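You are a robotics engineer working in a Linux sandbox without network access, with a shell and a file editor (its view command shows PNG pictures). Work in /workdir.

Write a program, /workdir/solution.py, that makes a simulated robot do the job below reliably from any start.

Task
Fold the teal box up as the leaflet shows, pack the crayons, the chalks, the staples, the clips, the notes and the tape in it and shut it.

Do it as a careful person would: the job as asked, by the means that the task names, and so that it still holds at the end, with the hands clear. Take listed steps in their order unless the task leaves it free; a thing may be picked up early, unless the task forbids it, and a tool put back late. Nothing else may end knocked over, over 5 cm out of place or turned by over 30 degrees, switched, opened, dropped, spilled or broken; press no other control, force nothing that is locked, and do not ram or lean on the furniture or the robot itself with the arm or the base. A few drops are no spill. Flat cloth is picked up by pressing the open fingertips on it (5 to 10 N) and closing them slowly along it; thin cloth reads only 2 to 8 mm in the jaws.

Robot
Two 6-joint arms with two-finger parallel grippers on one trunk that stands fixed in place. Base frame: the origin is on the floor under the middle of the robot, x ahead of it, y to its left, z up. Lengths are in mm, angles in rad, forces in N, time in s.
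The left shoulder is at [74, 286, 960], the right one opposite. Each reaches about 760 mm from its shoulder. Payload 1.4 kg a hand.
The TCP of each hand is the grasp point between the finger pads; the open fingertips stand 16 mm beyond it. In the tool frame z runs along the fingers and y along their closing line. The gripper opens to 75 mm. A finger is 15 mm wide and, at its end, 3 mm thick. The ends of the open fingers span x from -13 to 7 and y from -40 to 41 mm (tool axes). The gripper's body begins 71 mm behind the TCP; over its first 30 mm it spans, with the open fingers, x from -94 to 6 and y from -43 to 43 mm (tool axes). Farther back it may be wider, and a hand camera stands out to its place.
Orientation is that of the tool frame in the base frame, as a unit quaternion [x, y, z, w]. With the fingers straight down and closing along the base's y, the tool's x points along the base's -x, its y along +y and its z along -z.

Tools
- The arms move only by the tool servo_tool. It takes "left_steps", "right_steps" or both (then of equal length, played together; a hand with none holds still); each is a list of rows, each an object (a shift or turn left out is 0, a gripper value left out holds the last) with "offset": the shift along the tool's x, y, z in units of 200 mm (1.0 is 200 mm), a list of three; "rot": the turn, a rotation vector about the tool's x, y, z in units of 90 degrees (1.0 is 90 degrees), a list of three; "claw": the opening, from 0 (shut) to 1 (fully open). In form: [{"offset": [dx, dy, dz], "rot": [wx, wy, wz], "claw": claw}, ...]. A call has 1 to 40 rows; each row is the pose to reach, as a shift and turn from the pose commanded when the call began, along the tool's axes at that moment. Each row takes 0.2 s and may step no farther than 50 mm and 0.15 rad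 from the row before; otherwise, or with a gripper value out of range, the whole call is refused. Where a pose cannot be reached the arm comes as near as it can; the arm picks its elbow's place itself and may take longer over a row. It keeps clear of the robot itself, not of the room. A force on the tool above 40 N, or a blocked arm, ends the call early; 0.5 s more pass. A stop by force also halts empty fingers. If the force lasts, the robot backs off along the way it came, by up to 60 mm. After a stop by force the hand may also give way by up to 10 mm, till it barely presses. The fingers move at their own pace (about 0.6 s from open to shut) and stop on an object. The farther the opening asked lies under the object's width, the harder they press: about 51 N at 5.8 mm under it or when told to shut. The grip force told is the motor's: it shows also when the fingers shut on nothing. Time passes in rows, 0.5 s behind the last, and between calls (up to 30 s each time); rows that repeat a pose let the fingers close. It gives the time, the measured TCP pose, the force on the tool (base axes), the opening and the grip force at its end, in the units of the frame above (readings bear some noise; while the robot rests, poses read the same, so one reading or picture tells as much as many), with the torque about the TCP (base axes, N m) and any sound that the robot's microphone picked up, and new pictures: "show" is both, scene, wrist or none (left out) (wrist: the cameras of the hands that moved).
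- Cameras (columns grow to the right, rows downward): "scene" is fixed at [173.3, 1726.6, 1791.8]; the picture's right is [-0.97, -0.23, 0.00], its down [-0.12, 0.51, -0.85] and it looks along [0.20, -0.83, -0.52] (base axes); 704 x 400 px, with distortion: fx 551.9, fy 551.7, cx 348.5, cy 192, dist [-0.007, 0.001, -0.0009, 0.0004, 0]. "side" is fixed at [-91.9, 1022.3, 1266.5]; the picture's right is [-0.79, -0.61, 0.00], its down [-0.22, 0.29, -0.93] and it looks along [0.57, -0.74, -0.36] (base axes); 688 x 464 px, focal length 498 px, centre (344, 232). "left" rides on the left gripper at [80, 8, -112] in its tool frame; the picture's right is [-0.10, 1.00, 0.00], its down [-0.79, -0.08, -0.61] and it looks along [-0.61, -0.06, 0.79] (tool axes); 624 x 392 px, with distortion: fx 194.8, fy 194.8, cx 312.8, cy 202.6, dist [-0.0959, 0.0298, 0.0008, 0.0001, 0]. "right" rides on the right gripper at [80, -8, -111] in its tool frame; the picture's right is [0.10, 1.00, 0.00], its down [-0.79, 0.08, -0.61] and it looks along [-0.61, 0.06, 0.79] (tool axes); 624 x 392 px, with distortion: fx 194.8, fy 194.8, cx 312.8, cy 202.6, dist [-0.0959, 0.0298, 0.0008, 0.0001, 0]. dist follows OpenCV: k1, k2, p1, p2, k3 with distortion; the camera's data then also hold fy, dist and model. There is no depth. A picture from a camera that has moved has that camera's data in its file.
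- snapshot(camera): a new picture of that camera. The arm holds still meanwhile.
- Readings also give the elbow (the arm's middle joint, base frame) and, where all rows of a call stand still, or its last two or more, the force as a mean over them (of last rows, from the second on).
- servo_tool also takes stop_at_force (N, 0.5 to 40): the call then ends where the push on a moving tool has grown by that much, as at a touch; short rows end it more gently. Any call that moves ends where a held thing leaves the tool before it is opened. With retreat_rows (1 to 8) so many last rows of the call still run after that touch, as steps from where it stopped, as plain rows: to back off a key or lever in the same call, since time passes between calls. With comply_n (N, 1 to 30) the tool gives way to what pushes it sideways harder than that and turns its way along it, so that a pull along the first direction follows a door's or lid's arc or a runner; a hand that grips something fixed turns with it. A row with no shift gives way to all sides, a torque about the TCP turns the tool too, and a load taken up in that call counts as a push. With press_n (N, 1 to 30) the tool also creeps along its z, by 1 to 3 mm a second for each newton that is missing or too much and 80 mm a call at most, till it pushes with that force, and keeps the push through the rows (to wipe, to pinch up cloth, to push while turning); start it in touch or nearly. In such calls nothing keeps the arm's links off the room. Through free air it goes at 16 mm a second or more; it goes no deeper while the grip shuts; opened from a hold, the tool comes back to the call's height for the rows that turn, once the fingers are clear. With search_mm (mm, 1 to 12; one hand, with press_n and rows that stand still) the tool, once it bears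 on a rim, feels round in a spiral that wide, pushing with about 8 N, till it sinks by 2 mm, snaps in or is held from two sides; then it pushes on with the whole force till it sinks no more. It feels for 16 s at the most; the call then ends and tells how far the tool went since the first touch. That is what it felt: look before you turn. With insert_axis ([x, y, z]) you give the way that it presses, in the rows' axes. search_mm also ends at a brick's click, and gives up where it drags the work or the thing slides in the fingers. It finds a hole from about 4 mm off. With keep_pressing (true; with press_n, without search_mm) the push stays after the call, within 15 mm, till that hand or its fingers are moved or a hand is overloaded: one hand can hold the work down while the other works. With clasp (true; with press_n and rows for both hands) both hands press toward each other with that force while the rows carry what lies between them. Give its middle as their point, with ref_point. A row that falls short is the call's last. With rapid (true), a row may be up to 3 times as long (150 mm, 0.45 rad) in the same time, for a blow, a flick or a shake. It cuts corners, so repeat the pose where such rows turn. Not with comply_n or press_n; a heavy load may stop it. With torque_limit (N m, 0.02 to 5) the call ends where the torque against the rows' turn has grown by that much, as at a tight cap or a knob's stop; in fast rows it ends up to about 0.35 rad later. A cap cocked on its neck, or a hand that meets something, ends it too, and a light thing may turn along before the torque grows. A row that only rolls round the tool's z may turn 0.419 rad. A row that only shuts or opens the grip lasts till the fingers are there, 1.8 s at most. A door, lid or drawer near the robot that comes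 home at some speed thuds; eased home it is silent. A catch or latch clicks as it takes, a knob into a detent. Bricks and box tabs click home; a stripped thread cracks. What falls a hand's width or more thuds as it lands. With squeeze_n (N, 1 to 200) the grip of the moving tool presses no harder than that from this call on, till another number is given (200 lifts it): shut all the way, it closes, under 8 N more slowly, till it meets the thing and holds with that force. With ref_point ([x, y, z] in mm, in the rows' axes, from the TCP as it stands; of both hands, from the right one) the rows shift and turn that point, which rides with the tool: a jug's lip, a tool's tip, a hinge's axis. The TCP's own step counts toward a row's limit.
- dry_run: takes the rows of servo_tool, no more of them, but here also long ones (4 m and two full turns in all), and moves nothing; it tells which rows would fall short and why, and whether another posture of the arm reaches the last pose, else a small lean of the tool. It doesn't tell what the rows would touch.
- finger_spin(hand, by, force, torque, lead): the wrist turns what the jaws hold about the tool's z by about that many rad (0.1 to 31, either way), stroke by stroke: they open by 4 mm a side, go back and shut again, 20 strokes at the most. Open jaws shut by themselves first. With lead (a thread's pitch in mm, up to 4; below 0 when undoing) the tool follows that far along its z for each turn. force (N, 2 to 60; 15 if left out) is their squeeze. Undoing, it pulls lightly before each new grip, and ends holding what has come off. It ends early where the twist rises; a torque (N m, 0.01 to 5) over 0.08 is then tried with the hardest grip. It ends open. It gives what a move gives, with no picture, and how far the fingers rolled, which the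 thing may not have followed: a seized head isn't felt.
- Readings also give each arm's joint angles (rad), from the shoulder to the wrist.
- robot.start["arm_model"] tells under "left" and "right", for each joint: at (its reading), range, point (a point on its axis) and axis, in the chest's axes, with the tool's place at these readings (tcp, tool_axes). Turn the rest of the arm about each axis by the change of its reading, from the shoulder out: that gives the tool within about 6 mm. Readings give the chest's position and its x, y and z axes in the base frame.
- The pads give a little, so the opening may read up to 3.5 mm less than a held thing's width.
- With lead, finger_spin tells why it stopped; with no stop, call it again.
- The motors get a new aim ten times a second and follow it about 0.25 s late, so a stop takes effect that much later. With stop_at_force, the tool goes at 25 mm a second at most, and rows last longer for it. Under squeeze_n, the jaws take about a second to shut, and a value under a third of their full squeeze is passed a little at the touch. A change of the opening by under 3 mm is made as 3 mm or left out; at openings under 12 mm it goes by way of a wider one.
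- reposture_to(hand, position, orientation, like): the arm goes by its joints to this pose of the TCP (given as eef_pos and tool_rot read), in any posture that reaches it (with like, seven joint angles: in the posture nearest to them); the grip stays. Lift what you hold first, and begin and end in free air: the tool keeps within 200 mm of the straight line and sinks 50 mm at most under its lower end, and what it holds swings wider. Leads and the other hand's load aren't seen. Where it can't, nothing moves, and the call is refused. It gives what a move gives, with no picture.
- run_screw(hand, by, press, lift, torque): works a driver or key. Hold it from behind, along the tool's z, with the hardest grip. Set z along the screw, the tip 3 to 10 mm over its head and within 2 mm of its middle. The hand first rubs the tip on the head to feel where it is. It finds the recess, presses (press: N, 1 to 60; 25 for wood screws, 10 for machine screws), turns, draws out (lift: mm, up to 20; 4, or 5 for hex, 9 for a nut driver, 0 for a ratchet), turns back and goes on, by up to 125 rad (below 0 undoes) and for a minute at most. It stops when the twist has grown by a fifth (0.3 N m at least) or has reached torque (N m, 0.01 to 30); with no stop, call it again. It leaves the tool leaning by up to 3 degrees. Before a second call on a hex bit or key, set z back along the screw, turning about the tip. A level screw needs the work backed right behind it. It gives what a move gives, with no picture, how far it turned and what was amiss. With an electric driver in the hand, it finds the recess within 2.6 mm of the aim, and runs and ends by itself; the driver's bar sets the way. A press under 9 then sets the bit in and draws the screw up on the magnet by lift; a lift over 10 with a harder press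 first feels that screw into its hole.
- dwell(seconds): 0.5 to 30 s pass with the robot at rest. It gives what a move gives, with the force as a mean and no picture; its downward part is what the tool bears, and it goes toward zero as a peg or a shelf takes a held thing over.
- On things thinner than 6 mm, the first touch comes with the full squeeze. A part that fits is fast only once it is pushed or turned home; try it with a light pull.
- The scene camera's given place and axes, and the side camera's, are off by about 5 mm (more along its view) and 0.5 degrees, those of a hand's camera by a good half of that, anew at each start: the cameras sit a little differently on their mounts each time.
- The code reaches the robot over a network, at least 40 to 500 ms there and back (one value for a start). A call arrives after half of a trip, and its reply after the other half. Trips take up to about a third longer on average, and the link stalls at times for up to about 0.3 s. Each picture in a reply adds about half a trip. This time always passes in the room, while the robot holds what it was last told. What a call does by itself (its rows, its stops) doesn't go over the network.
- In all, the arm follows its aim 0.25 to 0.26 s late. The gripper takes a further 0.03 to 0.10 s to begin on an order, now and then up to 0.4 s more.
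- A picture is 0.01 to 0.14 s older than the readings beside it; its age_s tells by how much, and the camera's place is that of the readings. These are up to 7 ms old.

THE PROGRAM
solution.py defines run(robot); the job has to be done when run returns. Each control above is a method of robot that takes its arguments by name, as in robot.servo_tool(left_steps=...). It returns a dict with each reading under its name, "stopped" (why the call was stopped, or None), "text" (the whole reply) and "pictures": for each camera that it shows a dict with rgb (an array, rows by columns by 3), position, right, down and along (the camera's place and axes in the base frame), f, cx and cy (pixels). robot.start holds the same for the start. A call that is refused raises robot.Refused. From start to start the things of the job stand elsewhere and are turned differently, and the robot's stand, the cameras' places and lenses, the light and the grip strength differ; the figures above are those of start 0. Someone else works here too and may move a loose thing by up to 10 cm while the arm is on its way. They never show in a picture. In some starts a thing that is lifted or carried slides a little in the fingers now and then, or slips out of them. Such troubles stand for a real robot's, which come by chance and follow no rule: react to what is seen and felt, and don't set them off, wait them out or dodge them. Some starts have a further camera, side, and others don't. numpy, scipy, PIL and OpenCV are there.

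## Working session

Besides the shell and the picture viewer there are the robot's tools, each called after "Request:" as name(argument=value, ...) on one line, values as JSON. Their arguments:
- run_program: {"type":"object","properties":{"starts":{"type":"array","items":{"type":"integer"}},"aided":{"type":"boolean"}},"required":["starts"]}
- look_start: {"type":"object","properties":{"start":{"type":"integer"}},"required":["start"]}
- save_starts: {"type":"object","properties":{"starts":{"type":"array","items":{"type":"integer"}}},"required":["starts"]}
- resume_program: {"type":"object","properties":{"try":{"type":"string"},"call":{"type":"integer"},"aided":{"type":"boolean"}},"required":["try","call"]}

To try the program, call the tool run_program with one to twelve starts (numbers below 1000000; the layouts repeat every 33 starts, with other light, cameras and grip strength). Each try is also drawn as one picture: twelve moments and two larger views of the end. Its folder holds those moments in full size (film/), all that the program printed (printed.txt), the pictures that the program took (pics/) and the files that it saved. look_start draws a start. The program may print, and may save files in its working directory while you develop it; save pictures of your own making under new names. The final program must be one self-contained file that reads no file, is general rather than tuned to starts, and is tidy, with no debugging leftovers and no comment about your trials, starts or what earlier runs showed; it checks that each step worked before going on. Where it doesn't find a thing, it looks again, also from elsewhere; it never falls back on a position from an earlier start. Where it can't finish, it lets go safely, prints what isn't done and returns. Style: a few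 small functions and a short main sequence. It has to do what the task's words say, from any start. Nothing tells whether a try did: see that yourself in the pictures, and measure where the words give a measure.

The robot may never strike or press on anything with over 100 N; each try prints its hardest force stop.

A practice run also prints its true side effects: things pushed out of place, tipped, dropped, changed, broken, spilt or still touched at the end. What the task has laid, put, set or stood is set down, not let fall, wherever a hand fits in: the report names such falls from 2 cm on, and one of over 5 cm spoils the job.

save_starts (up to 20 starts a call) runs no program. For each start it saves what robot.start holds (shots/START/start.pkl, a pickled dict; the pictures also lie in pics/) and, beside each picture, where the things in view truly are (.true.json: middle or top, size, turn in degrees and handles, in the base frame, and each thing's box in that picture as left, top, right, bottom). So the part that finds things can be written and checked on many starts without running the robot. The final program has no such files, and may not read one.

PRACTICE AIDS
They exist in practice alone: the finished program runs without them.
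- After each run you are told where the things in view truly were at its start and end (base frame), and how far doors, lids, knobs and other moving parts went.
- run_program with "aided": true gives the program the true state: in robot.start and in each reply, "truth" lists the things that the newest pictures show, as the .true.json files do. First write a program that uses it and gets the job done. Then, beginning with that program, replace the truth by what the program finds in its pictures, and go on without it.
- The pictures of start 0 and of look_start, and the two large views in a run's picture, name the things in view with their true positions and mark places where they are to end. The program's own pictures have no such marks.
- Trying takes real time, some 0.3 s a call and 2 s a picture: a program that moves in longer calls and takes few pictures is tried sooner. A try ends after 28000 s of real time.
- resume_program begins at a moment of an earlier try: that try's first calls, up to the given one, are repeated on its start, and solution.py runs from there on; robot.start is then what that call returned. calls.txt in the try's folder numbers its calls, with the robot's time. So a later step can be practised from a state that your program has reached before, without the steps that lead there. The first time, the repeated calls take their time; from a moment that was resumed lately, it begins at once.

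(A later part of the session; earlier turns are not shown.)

```bash
cd /workdir && cat harness.py && cat src/k_main.py && cat src/d_arm.py
```

```text
import os; os.environ["OMP_NUM_THREADS"]=os.environ["OPENBLAS_NUM_THREADS"]="1"
import sys; sys.path.insert(0,'/workdir')
from dbg import *
def run(robot): full(robot)
# ---------------------------------------------------------------- the job

def get_bearings(job):
    """Find the blank, learn the arms' errors on it, map the table and find the things to pack."""
    find_blank(job)
    require(any(calibrate(job, reach) for reach in (620, 560, 500)), 'the box could not be measured')
    views = survey(job)
    map_table(job, views)
    job.things = {name: locate(views, name, BOARD) for name in THINGS}
    for name in THINGS:
        if job.things[name] is None:
            seek(job, name)


def fold_sides(job):
    """Raise the side that is easier to reach, as a handle for moving the box, and crease both till they stand."""
    for index in range(4):
        sides = sorted(SIDES, key=lambda name: costs(job, crease_ways(job, name), job.frame[None]).min())
        if any(job.angles[name] > 50 for name in SIDES) or crease(job, sides[index % 2], 51, tries=4):
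            break
    for name in sorted(SIDES, key=job.angles.get, reverse=True):
        crease(job, name, 51)
        crease(job, name, 92, tries=3)
        require(job.angles[name] > 82, f'the {name} would not stand')


def fold_front(job):
    for name in ('left front ear', 'right front ear'):
        fold_ear(job, name)
    raise_wall(job, 'front wall', 70, 24, [roll_ways(job)])


def fold_back(job):
    for name in ('left back ear', 'right back ear'):
        fold_ear(job, name)
    for name, wanted, later in (('left wing', 91, ['right wing', 'tuck']), ('right wing', 91, ['tuck']), ('tuck', 62, [])):
        crease(job, name, 51, later)
        crease(job, name, wanted, later, 4)
        require(job.angles[name] > wanted - 7, f'the {name} would not fold')
    raise_wall(job, 'back wall', 76, 18)


def pack_all(job):
    """Pack the things, the easiest first, with the box where the lid can be shut too."""
    steps = [lid_ways(job)] + [ways for ways in (pack_ways(job, name) for name in job.things) if ways.penalties.min() < AWKWARD]
    arrange(job, steps, 40, len(steps))
    while job.things:
        pack(job, min(job.things, key=lambda name: max(costs(job, pack_ways(job, name), job.frame[None]).min(), 20)))


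def persist(job, step):
    """Do a step, taking it up again where a move was cut short."""
    for _ in range(4):
        try:
            return step(job)
        except (Stopped, job.robot.Refused):
            recover(job)
    raise Failed('the arms were stopped again and again')


def clear_hands(job):
    for arm in job.arms:
        with contextlib.suppress(Stopped, job.robot.Refused):
            if job.holds(arm):
                put_back(job, arm)
            park(job, arm)


def run(robot):
    job = Job(robot)
    steps = {'finding the box and the things': get_bearings, 'folding the sides': fold_sides,
             'raising the front': fold_front, 'locking the front wall': lock_wall,
             'folding the back and the flaps of the lid': fold_back, 'packing': pack_all, 'shutting the lid': shut_lid}
    try:
        for title in list(steps):
            persist(job, steps[title])
            del steps[title]
        print('The box is folded, packed and shut.')
    except Failed as trouble:
        print(f'Given up, as {trouble}. Not done: {"; ".join(steps)}.')
        recover(job)
    clear_hands(job)
# ---------------------------------------------------------------- the arms

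JOINTS = [0, 1, 3, 4, 5, 6]
STIFFNESS = np.array([80, 80, 80, 10, 10, 10]) * 1e3         # N mm per rad
STICTION = np.array([4.5, 13, 10, 9, 7.5, 7.5]) / 1e3        # rad by which a joint trails its command
PLATFORM_FRONT, PLATFORM_LEVELS = 140, (845, 905)             # what the arms stand on
FINGER_END, JAWS = 16.0, 75.0
FINGER_OUTLINE = np.array([(-27.1, 0, -28), (-6.8, 0, -2), (5.2, 0, 0), (5.2, 3.1, 0), (5, 5.6, -14), (5, 8.7, -30)])
FINGER = np.array([(x, y, z) for xs, ys, z in (((-7, 5), (0, 3), 0), ((-70, 6), (0, 20), -76)) for x in xs for y in ys])
BODY = np.array(list(itertools.product((-94, 8), (-45, 45), (-74, -150))))
CAMERA = np.array(list(itertools.product((55, 105), (-30, 30), (-111, -151))))
UPPER_ARM, FOREARM, WRIST, ELBOW_BEND = 264.0, 252.2, 74.0, 0.2402

# Balls that stand for the arm: their middles, seen from the end of their link, and their radii.
FOREARM_BALLS = np.array([(0, 0, -170, 30), (0, 0, -80, 36), (0, 0, 0, 46)])
WRIST_BALLS = np.array([(-6, 0, -55, 46), (-72, 0, 0, 33)])
HAND_BALLS = np.array([(-46, 0, -165, 35), (-44, 0, -112, 32), (87, 0, -142, 14), (-85, 50, -85, 15), (-85, -50, -85, 15),
                       (0, 48, -83, 12), (0, -48, -83, 12), (35, 0, -135, 14), (-30, 0, -35, 32), (0, 0, -5, 30)])
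RADII = np.float32(np.vstack([FOREARM_BALLS, WRIST_BALLS, HAND_BALLS])[:, 3])
CUBE = np.array(list(itertools.product((-1, 1), repeat=3)))

Aim = collections.namedtuple('Aim', 'pose gap push', defaults=(None, None, (0, 0, 0)))


def hand_parts(gap):
    """The corners of the fingers, the gripper's body and the camera, in the frame of the fingertips."""
    return [(FINGER + Y * gap / 2) * [1, side, 1] for side in (1, -1)] + [BODY, CAMERA]


def pointing(point, yaw, pitch=0, roll=0):
    """The fingertips at a point, pointing down and by pitch toward yaw."""
    return pose(Rotation.from_euler('ZYZ', [yaw, 180 - pitch, roll], degrees=True).as_matrix(), point)


class Arm:
    """One arm: its kinematics, what was learnt of its errors and what it was last told.  Poses are the fingertips'."""

    def __init__(self, start, name):
        model = start['arm_model'][name]
        chest = np.round(start['chest position'], -1)
        self.name = name
        self.axes, self.pivots = unit(np.array(model['axis'])[JOINTS]), np.array(model['point'])[JOINTS] + chest
        self.twists = [np.vstack([np.c_[np.cross(np.eye(3), axis), np.cross(pivot, axis)], np.zeros(4)])
                       for axis, pivot in zip(self.axes, self.pivots)]
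        self.sign = np.sign(self.axes[0, 2])
        self.rest = np.array(model['at'])[JOINTS]
        self.low, self.high = np.array(model['range'])[JOINTS].T
        tool = Rotation.from_matrix(np.array(model['tool_axes']).T).as_matrix()
        self.home = pose(tool, model['tcp'] + chest) @ shift(0, 0, FINGER_END)
        self.shoulder = np.r_[self.pivots[0, :2], self.pivots[1, 2]]
        outward = 50 * np.sign(self.shoulder[1])
        self.parked = pointing(self.shoulder + apply(turn(Z, outward), [235, 0, 10]), outward)
        self.offsets, self.middles = np.zeros(6), self.balls_at_rest()
        self.gap, self.most_give, self.margin = JAWS, 92, 40
        self.load = self.source = None                       # the thing last gripped, and the pose in which that was
        self.note(start)
        self.restart()
        self.lens = View(start['pictures'][name])
        self.mount = inv(self.command @ shift(0, 0, FINGER_END)) @ self.lens.pose
        self.hide_hand(self.lens)

    def balls_at_rest(self):
        """The middles of the balls of the forearm, the wrist and the hand at the start."""
        slopes = np.degrees(np.cumsum(self.rest[1:4]) - [0, ELBOW_BEND, 0])
        base = shift(*self.shoulder) @ turn(Z, np.degrees(self.rest[0]) * self.sign) @ shift(20, 0, 0)
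        ends = np.cumsum([turn(Y, slope)[:3, 2] * length for slope, length in zip(slopes, (UPPER_ARM, FOREARM, WRIST))], 0)
        frames = [base @ shift(*end) @ turn(Y, slope) for end, slope in zip(ends[1:], slopes[1:])] + [self.home]
        return [apply(frame, balls[:, :3]) for frame, balls in zip(frames, (FOREARM_BALLS, WRIST_BALLS, HAND_BALLS))]

    def note(self, reply):
        self.read = np.array(reply[self.name + '_joint angles'])[JOINTS]
        self.opening = reply[self.name + '_opening']
        self.force = np.array(reply[self.name + '_wrist_force'])
        self.measured = pose(Rotation.from_quat(reply[self.name + '_tool_rot']).as_matrix(), reply[self.name + '_eef_pos'])

    def restart(self, stopped=True):
        """Go on from where the arm has got to.  After a stop the robot too takes that for the commanded pose."""
        self.command, self.goal = self.measured if stopped else self.command, self.tip()
        self.joints, self.lead, self.push = self.read, np.zeros(6), np.zeros(3)

    def links(self, joints):
        """How each link has moved from where it was at the start."""
        angles = np.moveaxis(joints - self.rest, -1, 0)[..., None, None]
        turns = [np.eye(4) + np.sin(angle) * twist + (1 - np.cos(angle)) * (twist @ twist)
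                 for twist, angle in zip(self.twists, angles)]
        return list(itertools.accumulate(turns, np.matmul))

    def tip(self, joints=None):
        return self.links((self.read if joints is None else joints) + self.offsets)[-1] @ self.home

    def solve(self, poses):
        """The joints for each of the poses, and how much room each leaves to the arm's limits (rad)."""
        sign, upper, fore, bend = self.sign, UPPER_ARM, FOREARM, ELBOW_BEND
        across, along = poses[..., :3, 0], poses[..., :3, 2]
        wrist = poses[..., :3, 3] - 44 * across - (166.4 + FINGER_END) * along - self.shoulder
        out = unit(wrist * [1, 1, 0])
        slope = np.arctan2((along * out).sum(-1), along[..., 2]) % (2 * np.pi)
        normal = out * np.cos(slope)[..., None] - Z * np.sin(slope)[..., None]
        radius = norm(wrist[..., :2], axis=-1) - 20 - WRIST * np.sin(slope)
        height = wrist[..., 2] - WRIST * np.cos(slope)
        stretch = (radius ** 2 + height ** 2 - upper ** 2 - fore ** 2) / (2 * upper * fore)
        elbow = np.arccos(np.clip(stretch, -1, 1))
        lift = np.arctan2(radius, height) - np.arctan2(fore * np.sin(elbow), upper + fore * np.cos(elbow))
        roll = np.arctan2((across * np.cross(along, normal)).sum(-1), (across * normal).sum(-1))
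        joints = np.stack([sign * np.arctan2(out[..., 1], out[..., 0]), lift, elbow + bend, slope - lift - elbow - bend,
                           np.arccos(sign * (along * np.cross(Z, out)).sum(-1)), sign * roll], -1) - self.offsets
        room = np.minimum(joints - self.low, self.high - joints).min(-1)
        return joints, np.minimum(room, 2 * (0.98 - stretch))

    def balls(self, joints, push=None):
        """The middles of the balls that stand for the arm at these joints, or where it is told to go so as to push."""
        links = self.links(joints + self.offsets + (0 if push is None else self.give(joints, push)))
        return np.concatenate([spots_at(links[link], middles) for link, middles in zip((2, 3, 5), self.middles)], -2)

    def room(self, poses, down=0):
        """The room that each pose leaves to the arm's limits, to its own foot and, as it bears down, to the platform."""
        joints, room = self.solve(poses)
        balls = self.balls(joints[room > 0], -down * Z if down else None)
        slab = np.hypot(np.maximum(balls[..., 0] - PLATFORM_FRONT, 0), np.maximum(abs(balls[..., 2] - 829) - 10, 0)) - RADII
        foot = norm(np.maximum(balls - self.shoulder - 40 * Z, [-np.inf, -np.inf, 0]), axis=-1) - RADII
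        room[room > 0] = np.minimum(room[room > 0], (np.minimum(slab.min(-1), foot[:, 3:].min(-1) - 38) - self.margin) / 100)
        return room

    def nearest(self, target):
        """The joints for a pose, the hand leaning and rolling just as much as it takes to get there."""
        leans = np.radians(np.r_[0:70:0.25, 0:-50:-0.25])
        poses = np.repeat(target[None], len(leans), 0)
        side = unit(np.cross(target[:3, 3] - self.shoulder, Z))
        poses[:, :3, :3] = Rotation.from_rotvec(np.outer(leans, side)).as_matrix() @ target[:3, :3]
        for _ in range(2):
            roll = self.solve(poses)[0][:, 5]
            excess = (roll - np.clip(roll, self.low[5] + 0.04, self.high[5] - 0.04)) * self.sign
            poses[:, :3, :3] = poses[:, :3, :3] @ Rotation.from_rotvec(np.outer(-excess, Z)).as_matrix()
        joints, room = self.solve(poses)
        return np.clip(joints[np.argmin(abs(leans) + 1e3 * np.maximum(0.02 - room, 0))], self.low, self.high)

    def line(self, aims, step):
        """Rows of joints, gap and push that go straight from aim to aim, by step mm at a time."""
        rows = []
        for target, gap, push in aims:
            target, push = self.goal if target is None else target, np.array(push, float)
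            self.gap = self.gap if gap is None else gap
            distance, angle = apart(self.goal, target)
            count = int(np.ceil(max(distance / step, angle / min(7, 0.6 * step), norm(push - self.push) / 3, 1)))
            rows += [(self.nearest(blend(self.goal, target, part)), self.gap, self.push + (push - self.push) * part)
                     for part in np.arange(1, count + 1) / count]
            self.goal, self.push = target, push
        return rows

    def swing(self, target, gap=None):
        """Rows that go to a pose joint by joint, never lower than at either end."""
        ends = np.array([self.nearest(self.goal), self.nearest(target)])
        self.goal, self.push, self.gap = self.tip(ends[1]), np.zeros(3), self.gap if gap is None else gap
        heights = [self.tip(joints)[2, 3] for joints in ends]
        count = int(np.ceil(max(apart(self.tip(ends[0]), self.goal)[0] / 35, np.ptp(ends, axis=0).max() / 0.11, 1)))
        rows = []
        for part in np.arange(1, count + 1) / count:
            joints = ends[0] + (ends[1] - ends[0]) * part
            sag = heights[0] + (heights[1] - heights[0]) * part - self.tip(joints)[2, 3]
            rows.append((self.nearest(shift(0, 0, sag) @ self.tip(joints)) if sag > 1 else joints, self.gap, self.push))
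        return rows

    def give(self, joints, push):
        """How far the soft joints give under a push, short of where the robot would take the arm for blocked."""
        links = self.links(joints)
        point = links[-1][..., :3, :] @ self.home[:, 3]
        slopes = np.stack([np.cross(link[..., :3, :3] @ axis, point - link[..., :3, :] @ np.r_[pivot, 1])
                           for link, axis, pivot in zip(links, self.axes, self.pivots)], -2)
        bend = (slopes * push[..., None, :]).sum(-1) / STIFFNESS
        return bend * np.minimum(1, self.most_give / np.maximum(norm(bend[..., None, :] @ slopes, axis=-1), 1))

    def order(self, joints, push):
        """The pose to command so that the soft joints come to these angles and press with this force."""
        self.lead = np.clip(self.lead + 3 * (joints - self.joints), -STICTION, STICTION)
        self.joints = joints
        asked = joints + self.lead + self.give(joints, push)
        return self.links(np.clip(asked, self.low + 0.006, self.high - 0.006))[-1] @ self.home @ shift(0, 0, -FINGER_END)

    def rows(self, orders):
        """The rows of a call that takes the arm through these poses and gaps."""
        moves, self.command = [(inv(self.command) @ command, gap) for command, gap in orders], orders[-1][0]
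        return [{'offset': list(move[:3, 3] / 200), 'rot': list(rotvec(move[:3, :3]) / (np.pi / 2)),
                 'claw': float(np.clip(gap / JAWS, 0, 1))} for move, gap in moves]

    def hide_hand(self, view):
        for corners in hand_parts(self.opening)[:3]:
            view.hide(view.project(apply(inv(self.mount), corners)))

    def view(self, picture):
        """The hand camera's picture, placed by the corrected kinematics and with the robot itself masked."""
        view = View(picture)
        view.pose = self.tip() @ self.mount
        self.hide_hand(view)
        pixels = np.argwhere(view.clear[::8, ::8])[:, ::-1] * 8
        for height in (level for level in PLATFORM_LEVELS if level < view.pose[2, 3]):
            for x, y in pixels[view.on_plane(pixels, height)[:, 0] < PLATFORM_FRONT]:
                view.clear[max(y - 6, 0):y + 7, max(x - 6, 0):x + 7] = 0
        return view

    def fit_mount(self, views):
        """Correct the camera's place on the hand by where the open fingers show in these pictures."""
        dark = -np.mean([view.rgb.max(2) for view in views], 0)
        corners = FINGER_OUTLINE + Y * self.opening / 2
        pieces = [(a + (b - a) * part, unit(b - a)) for a, b in zip(corners, corners[1:])
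                  for part in (np.linspace(0.15, 0.85, 6) if norm(b - a) > 5 else [0.5])]
        points, along = (np.vstack([part, part * [1, -1, 1]]) for part in map(np.array, zip(*pieces)))
        points, along, change = apply(inv(self.mount), points), along @ self.mount[:3, :3], np.zeros(3)
        outward = np.cross(unit(points), along) * np.repeat([-1, 1], len(pieces))[:, None]
        for reach in (12, 8, 4, 2):
            pixels, normals = views[0].outline(points - change, along, outward)
            edges, fall = find_edges(dark, pixels, normals, reach)
            change = settle(lambda x: ((views[0].project(points - x) - edges) * normals).sum(1)[fall > 6],
                            change, np.full(3, 4.0), reach / 8)[0]
        self.mount = self.mount @ shift(*change)


class Rig:
    """Both arms, moved through the robot's calls."""

    def __init__(self, robot):
        self.robot = robot
        self.left, self.right = self.arms = [Arm(robot.start, name) for name in ('left', 'right')]
        self.clicks = 0

    def note(self, reply):
        self.clicks += reply['text'].count('click')
        for arm in self.arms:
            arm.note(reply)

    def other(self, arm):
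        return self.right if arm is self.left else self.left

    def play(self, tracks, **options):
        """Play each arm's rows together."""
        count = max(map(len, tracks.values()))
        rows = [{arm: rows[min(index, len(rows) - 1)] for arm, rows in tracks.items()} for index in range(count)]
        self.send([{arm: (arm.order(joints, push), gap) for arm, (joints, gap, push) in row.items()} for row in rows], options)

    def send(self, orders, options):
        """Send poses and gaps to the robot in steps that it takes.  Card that slips from the jaws is no reason to stop."""
        steps, last = [], {arm: arm.command for arm in orders[0]}
        for order in orders:
            pieces = 1 + int(max(max(np.divide(apart(last[arm], order[arm][0]), (48, 8.2))) for arm in order))
            steps += [{arm: (blend(last[arm], command, (piece + 1) / pieces), gap) for arm, (command, gap) in order.items()}
                      for piece in range(pieces)]
            last = {arm: command for arm, (command, _) in order.items()}
        for index in range(0, len(steps), 40):
            batch = steps[index:index + 40]
            rows = {arm.name + '_steps': arm.rows([step[arm] for step in batch]) for arm in last}
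            reply = self.robot.servo_tool(**rows, **options)
            self.note(reply)
            slipped = re.search(r'row (\d+).*held thing left', reply['text'])
            if slipped and not any(arm.load for arm in self.arms):
                held = {arm: (arm.command, arm.gap) for arm in self.arms}
                for arm in self.arms:
                    arm.command = arm.measured
                    self.anchor(arm)
                return self.send([{**held, **step} for step in steps[index + int(slipped[1]):] or [steps[-1]]], options)
            stopped = 'now the measured one' in reply['text']
            if stopped or 'out of reach' in reply['text']:
                for arm in self.arms if stopped else last:
                    arm.most_give = max(arm.most_give - 7 * (arm in last and 'blocked' in reply['text']), 70)
                    arm.margin = min(arm.margin + 8 * (arm in last and "robot's body" in reply['text']), 64)
                    arm.restart(stopped)
                raise Stopped

    def anchor(self, arm):
        """Tell the arm its whole pose anew: after a stop it is not known exactly what it aims at."""
        self.note(self.robot.reposture_to(
            hand=arm.name, position=list(arm.command[:3, 3]), like=list(np.insert(arm.read, 2, 0)),
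            orientation=list(Rotation.from_matrix(arm.command[:3, :3]).as_quat())))

    def move(self, arm, aims, step=25, **options):
        self.play({arm: arm.line(aims, step)}, **options)

    def wait(self, seconds):
        self.note(self.robot.dwell(seconds=seconds))

    def picture(self, arm):
        """What a hand's camera sees once the arm has come to rest."""
        self.wait(0.5)
        view, other = arm.view(self.robot.snapshot(camera=arm.name)['pictures'][arm.name]), self.other(arm)
        parts = [apply(other.tip(), corners) for corners in hand_parts(other.opening)]
        parts += [middle + max(radius, 40) * CUBE for middle, radius in zip(other.balls(other.read), RADII[:7])]
        for corners in (apply(inv(view.pose), corners) for corners in parts):
            if corners[:, 2].min() > 10:
                view.hide(view.project(corners))
        return view
```

```bash
cd /workdir && cat dbg.py && cat src/z_dev.py && cat pm.py
```

```text
from sol import *
import sol
np.set_printoptions(precision=1,suppress=True,linewidth=200)
def overlay(v,frame,angles,sc=1.5,text=''):
    im=np.ascontiguousarray(cv2.resize(np.clip(v.rgb*1.5*(.7+.3*v.clear[...,None]),0,255).astype(np.uint8),None,fx=sc,fy=sc,interpolation=cv2.INTER_CUBIC)[:,:,::-1])
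    for u in visible_rim(v,inv(v.pose)@frame@panel_frames(angles))[2]: cv2.circle(im,tuple(np.int32(((u+.5)*sc-.5)*8)),8,(0,0,255),-1,cv2.LINE_AA,3)
    cv2.putText(im,text,(5,20),0,.7,(0,255,255),2); return im
import pickle,time,sys
LIMIT=[1e18]
class Proxy:
    """counts calls, keeps truth"""
    def __init__(s,rb,n=0,T=None): s.rb=rb; s.start=rb.start; s.Refused=rb.Refused; s.n=n; s.T=T or {}; s.fresh={}; s.note(rb.start)
    def note(s,r):
        s.r=r
        if r.get('truth'): s.fresh={t['name'].replace('teal box ',''):t for t in r['truth']}; s.T.update(s.fresh)
    def __getattr__(s,f):
        def call(**k):
            if time.time()>LIMIT[0]: raise TimeoutError
            r=getattr(s.rb,f)(**k); s.n+=1; s.note(r)
            ex=[l for l in r['text'].split('\n') if l and not l.startswith(('left_','right_','chest','time_s','left joints','right joints','stops so far'))]
            if f=='servo_tool' and (ex or r['stopped']): print('  !',s.n,[e[:150] for e in ex])
            return r
        return call
    def ang(s):
        b=s.fresh.get('teal box'); sh=lambda k:''.join(w[0] for w in k.split()) if ' ' in k else k
        return ' '.join(f"{sh(k)}:{t['now']:.0f}" for k,t in s.fresh.items() if abs(t.get('now',0))>=1)+(f" box {b['centre'][0]:.0f},{b['centre'][1]:.0f},{b['centre'][2]:.0f} {b['yaw']:.0f} t{b['tilt']:.0f}" if b else '')
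View.__getstate__=lambda s:{k:v for k,v in s.__dict__.items() if k in('pose','focal','centre','dist','clear')}
Job.__getstate__=lambda s:{k:v for k,v in s.__dict__.items() if k!='robot'}
SH=lambda k:''.join(w[0] for w in k.split()) if ' ' in k else k
_fit=sol.fit_box; LAST={}
def fit_box_(*a,**k):
    r=_fit(*a,**k); LAST[id(r[0])]=r; return r
sol.fit_box=fit_box_
_measure=sol.measure
def measure_(job,arm,view,*a,**k):
    before=job.frame; LAST.clear(); res=_measure(job,arm,view,*a,**k); ok=res is not None; rb=job.robot; r=LAST.get(id(job.frame)) or list(LAST.values())[-1]
    p=arm.tip()[:3,3]; d=apply(job.frame@inv(before),p)-p
    if VERB[0] or not ok: print(f"{rb.n} see{arm.name[0]} {'ok' if ok else 'BAD'} {r[3]:.2f}/{np.divide(*Coverage(view,r[0],r[1]).mismatch(r[1])):.2f} d{d}",*[f'{SH(k)}:{v:.0f}' for k,v in r[1].items() if abs(v)>2],'|',rb.ang())
    cv2.imwrite(f'k_{rb.n:03d}_{arm.name}.jpg',overlay(view,r[0],r[1],1,f'{rb.n} see')); pickle.dump((view.pose,np.packbits(view.clear),before,r,dict(rb.T),arm.tip()),open(f'm_{rb.n:03d}.pkl','wb'))
    return res
sol.measure=measure=measure_; VERB=[1]
def keep(rb,cam,tag):
    r=rb.snapshot(camera=cam); im=np.ascontiguousarray(np.clip(r['pictures'][cam]['rgb'][:,:,::-1]*1.5,0,255).astype(np.uint8)); cv2.putText(im,f'{rb.n} {tag}',(5,20),0,.7,(0,255,255),2); cv2.imwrite(f'k_{rb.n:03d}_{cam}.jpg',im)
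def trace(job,arm,tag,cam=None):
    if job is None or arm is None: return print('  ',tag)
    rb=job.robot
    if tag.startswith(('choose','arrange')): return print('  ',arm.name,tag)
    if TRACE[0]: keep(rb,cam or arm.name,tag)
    print(rb.n,tag,arm.name[0],job.local(arm)[:3,3],'F',arm.force@job.frame[:3,:3],'o',arm.opening,rb.ang() if TRACE[0] else '')
sol.trace=trace; TRACE=[1]
def mark(job,tag=''):
    rb=job.robot; pickle.dump((job,rb.n,rb.T),open(f'st_{rb.n}.pkl','wb')); print(f'== {rb.n} {tag}')
sol.mark=mark
def begin(robot,src=None):
    if not src: return Job(Proxy(robot))
    job,n,T=pickle.load(open(f'/workdir/runs/{src[0]}/st_{src[1]}.pkl','rb')); job.robot=Proxy(robot,n,T)
    if getattr(job,'airspace',None) is None: stub_map(job,283,(545,-195,40),(700,330))
    job.__dict__.setdefault('things',{}); job.__dict__.setdefault('packed',[])
    if type(robot).__name__=='Mock': robot.sync(job)
    return job

def lag(job,arm,tag=''):
    arm.note(job.robot.dwell(seconds=0.5)); a,b=arm.tip(),arm.tip(arm.joints); print(job.robot.n,'lag',tag,arm.name,(a-b)[:3,3],np.degrees(rotvec(a[:3,:3]@b[:3,:3].T)))

def stub_map(job,edge,board,leaf):
    g=np.dstack([*np.mgrid[:250,:350]*4+MAP_CORNER[:,None,None],np.zeros((250,350))])
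    q=apply(inv(on_table(*board)),g); bad=(abs(q[...,0])<105)&(abs(q[...,1])<130)|(g[...,0]>leaf[0])&(g[...,1]>leaf[1])
    job.edge=edge; job.clearing=distances(bad)-distances(~bad)
    job.airspace=cv2.distanceTransform(np.uint8(~((g[...,0]>leaf[0])&(g[...,1]>leaf[1]))),cv2.DIST_L2,5)*4

def full(robot,src=None,steps=None,minutes=999):
    """whole job with a log file; prints a short summary"""
    import builtins,traceback,io
    LIMIT[0]=time.time()+60*minutes; out=sys.stdout; sys.stdout=log=open('log.txt','w',buffering=1); notes=[]; t0=time.time()
    def wrapstep(name):
        f=getattr(sol,name)
        def g(job,*a,**k):
            n=job.robot.n; print(f'#### {n} {name}',*[x for x in a if isinstance(x,str)]); r=f(job,*a,**k)
            if name in TOP: notes.append(f'{name[:9]}:{job.robot.n}'); mark(job,name)
            return r
        setattr(sol,name,g)
    TOP=('get_bearings','fold_sides','fold_front','lock_wall','fold_back','pack_all','shut_lid')
    for name in TOP+('crease','fold_ear','raise_wall','pack','recover','seek','roll_flap','lower_lid'): wrapstep(name)
    try:
        if src or steps:
            job=begin(robot,src); job.__dict__.setdefault('clicks',0)
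            for st in steps: sol.persist(job,getattr(sol,st) if isinstance(st,str) else st)
        else: sol.run(Proxy(robot))
    except Exception: traceback.print_exc(file=log)
    sys.stdout=out; log.close(); L=open('log.txt').read().split('\n')
    print(*notes,f'{time.time()-t0:.0f}s stops',sum('stopped in' in l for l in L),'BAD',sum(' BAD ' in l for l in L)); print(L[-2][:200])

def resumed(robot,cands,**k):
    """cands: {(run,call): steps}"""
    def t(run,call): return [float(re.search(r'([\d.]+) s',l)[1]) for l in open(f'/workdir/runs/{run}/calls.txt') if l.split()[0]==str(call)][0]
    src=min(cands,key=lambda c:abs(t(*c)-robot.start['time_s'])); print(src,t(*src),robot.start['time_s']); full(robot,src,cands[src],**k)
def trace(*args):
    pass


def mark(*args):
    pass
import sys,glob,cv2,numpy as np,os
run,a,b,cols,sc=sys.argv[1],int(sys.argv[2]),int(sys.argv[3]),int(sys.argv[4]),float(sys.argv[5])
fs=sorted(glob.glob(f'runs/{run}/pics/*.png'),key=lambda f:int(os.path.basename(f).split('_')[0]))[a:b or None]
ims=[]
for f in fs:
    im=cv2.imread(f); im=cv2.resize(np.clip(im*1.5,0,255).astype(np.uint8),(int(624*sc),int(392*sc)),interpolation=cv2.INTER_AREA); cv2.putText(im,os.path.basename(f)[:-4],(4,16),0,.55,(0,255,255),1); ims.append(im)
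while len(ims)%cols: ims.append(ims[0]*0)
cv2.imwrite('v/a.png',np.vstack([np.hstack(ims[i:i+cols]) for i in range(0,len(ims),cols)]))
```

```bash
cd /workdir && export OMP_NUM_THREADS=1 OPENBLAS_NUM_THREADS=1 && time python3 mockall.py 14 2>&1 | tail -20; ls runs/099_start116; tail -150 runs/099_start116/calls.txt | cut -c1-170
```

```text
14 e145 [318. 139.  28.] | l29 l29 >418,139,73=0x@5 l0 l0 l0 l0 | >393,109,43=16x@11 R13(4) R13(4) >418,199,133=11x@17 L9(4) L6(2) >368,229,-167=0,30x@24 l0 | L10(4) l0 | >343,109,-92=13x@33 L13(10) >393,49,43=24xxx@40 L24(18) >243,199,-137=0,0,11xxx@48 l0 l0 l0 l0 l0 l0 r11 r11 >243,289,-152=34x@67 l34 | >343,19,-2=16,0,1,2,2,0,0xxx@76 r0 r1 l2 r2 r0 l0 | L16(16) rows 4483
calls.txt
film
film.png
pics
printed.txt
solution.py
910 1946.1 s snapshot
911 1949.3 s servo_tool
912 1951.6 s servo_tool
913 1953.5 s servo_tool
914 1954.6 s servo_tool
915 1957.3 s servo_tool
916 1958.5 s servo_tool
917 1959.5 s dwell
918 1959.6 s snapshot
919 1961.4 s servo_tool
920 1962.2 s servo_tool
921 1963.3 s dwell
922 1963.3 s snapshot
923 1966.7 s servo_tool
924 1968.5 s servo_tool
925 1970.9 s servo_tool
926 1972.2 s servo_tool
927 1974.8 s servo_tool
928 1976.0 s servo_tool
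929 1977.1 s dwell
930 1977.1 s snapshot
931 1979.1 s servo_tool
932 1979.9 s servo_tool
933 1980.9 s dwell
934 1981.0 s snapshot
935 1982.1 s servo_tool
936 1982.9 s servo_tool
937 1984.0 s dwell
938 1984.0 s snapshot
939 1987.4 s servo_tool
940 1989.2 s servo_tool
941 1991.7 s servo_tool
942 1992.9 s servo_tool
943 1995.5 s servo_tool
944 1996.7 s servo_tool
945 1997.8 s dwell
946 1997.8 s snapshot
947 1999.9 s servo_tool
948 2000.7 s servo_tool
949 2001.8 s dwell
950 2001.8 s snapshot
951 2002.9 s servo_tool
952 2003.7 s servo_tool
953 2004.8 s dwell
954 2004.8 s snapshot
955 2007.9 s servo_tool
956 2009.7 s servo_tool
957 2012.1 s servo_tool
958 2013.3 s servo_tool
959 2016.0 s servo_tool
960 2017.3 s servo_tool
961 2018.4 s dwell
962 2018.4 s snapshot
963 2020.7 s servo_tool
964 2022.3 s servo_tool
965 2026.8 s servo_tool
966 2037.3 s dwell
967 2040.3 s servo_tool
968 2044.4 s servo_tool
969 2045.5 s dwell
970 2045.6 s snapshot
971 2052.3 s servo_tool
972 2053.3 s dwell
973 2053.4 s snapshot
974 2059.6 s servo_tool
975 2060.7 s dwell
976 2060.7 s snapshot
977 2066.1 s servo_tool
978 2067.1 s dwell
979 2067.2 s snapshot
980 2071.9 s servo_tool
981 2073.1 s dwell
982 2073.1 s snapshot
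983 2077.8 s servo_tool
984 2078.9 s dwell
985 2078.9 s snapshot
986 2081.7 s servo_tool
987 2082.8 s dwell
988 2082.8 s snapshot
989 2088.0 s servo_tool
990 2089.1 s dwell
991 2089.1 s snapshot
992 2090.8 s servo_tool
993 2091.9 s servo_tool
994 2095.7 s servo_tool
995 2096.9 s servo_tool
996 2101.3 s servo_tool
997 2102.4 s dwell
998 2102.4 s snapshot
999 2107.5 s servo_tool
1000 2108.4 s servo_tool
1001 2111.1 s servo_tool
1002 2112.1 s servo_tool
1003 2113.2 s dwell
1004 2113.2 s snapshot
1005 2114.4 s servo_tool
1006 2115.2 s servo_tool
1007 2116.2 s dwell
1008 2116.3 s snapshot
1009 2119.7 s servo_tool
1010 2121.9 s servo_tool
1011 2123.3 s servo_tool
1012 2124.5 s servo_tool
1013 2127.2 s servo_tool
1014 2128.3 s servo_tool
1015 2129.4 s dwell
1016 2129.5 s snapshot
1017 2131.5 s servo_tool
1018 2132.3 s servo_tool
1019 2133.4 s dwell
1020 2133.4 s snapshot
1021 2136.5 s servo_tool
1022 2138.3 s servo_tool
1023 2140.5 s servo_tool
1024 2145.0 s servo_tool
1025 2145.7 s servo_tool
1026 2146.7 s servo_tool
1027 2147.8 s dwell
1028 2147.8 s snapshot
1029 2148.8 s servo_tool
1030 2149.6 s servo_tool
1031 2150.6 s dwell
1032 2150.7 s snapshot
1033 2154.0 s servo_tool
1034 2156.3 s servo_tool
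1035 2157.9 s servo_tool
1036 2159.1 s servo_tool
1037 2161.8 s servo_tool
1038 2162.9 s servo_tool
1039 2164.0 s dwell
1040 2164.1 s snapshot
1041 2165.7 s servo_tool
1042 2168.9 s servo_tool
1043 2189.5 s dwell
1044 2195.2 s servo_tool
1045 2205.7 s dwell
1046 2209.2 s servo_tool
1047 2212.7 s servo_tool
1048 2213.7 s dwell
1049 2213.8 s snapshot
1050 2218.7 s servo_tool
1051 2219.8 s dwell
1052 2219.8 s snapshot
1053 2226.0 s servo_tool
1054 2227.1 s dwell
1055 2227.1 s snapshot
1056 2230.3 s servo_tool
1057 2231.3 s dwell
1058 2231.4 s snapshot
1059 2240.5 s servo_tool
real	1m28.271s
user	1m21.211s
sys	0m6.999s
```

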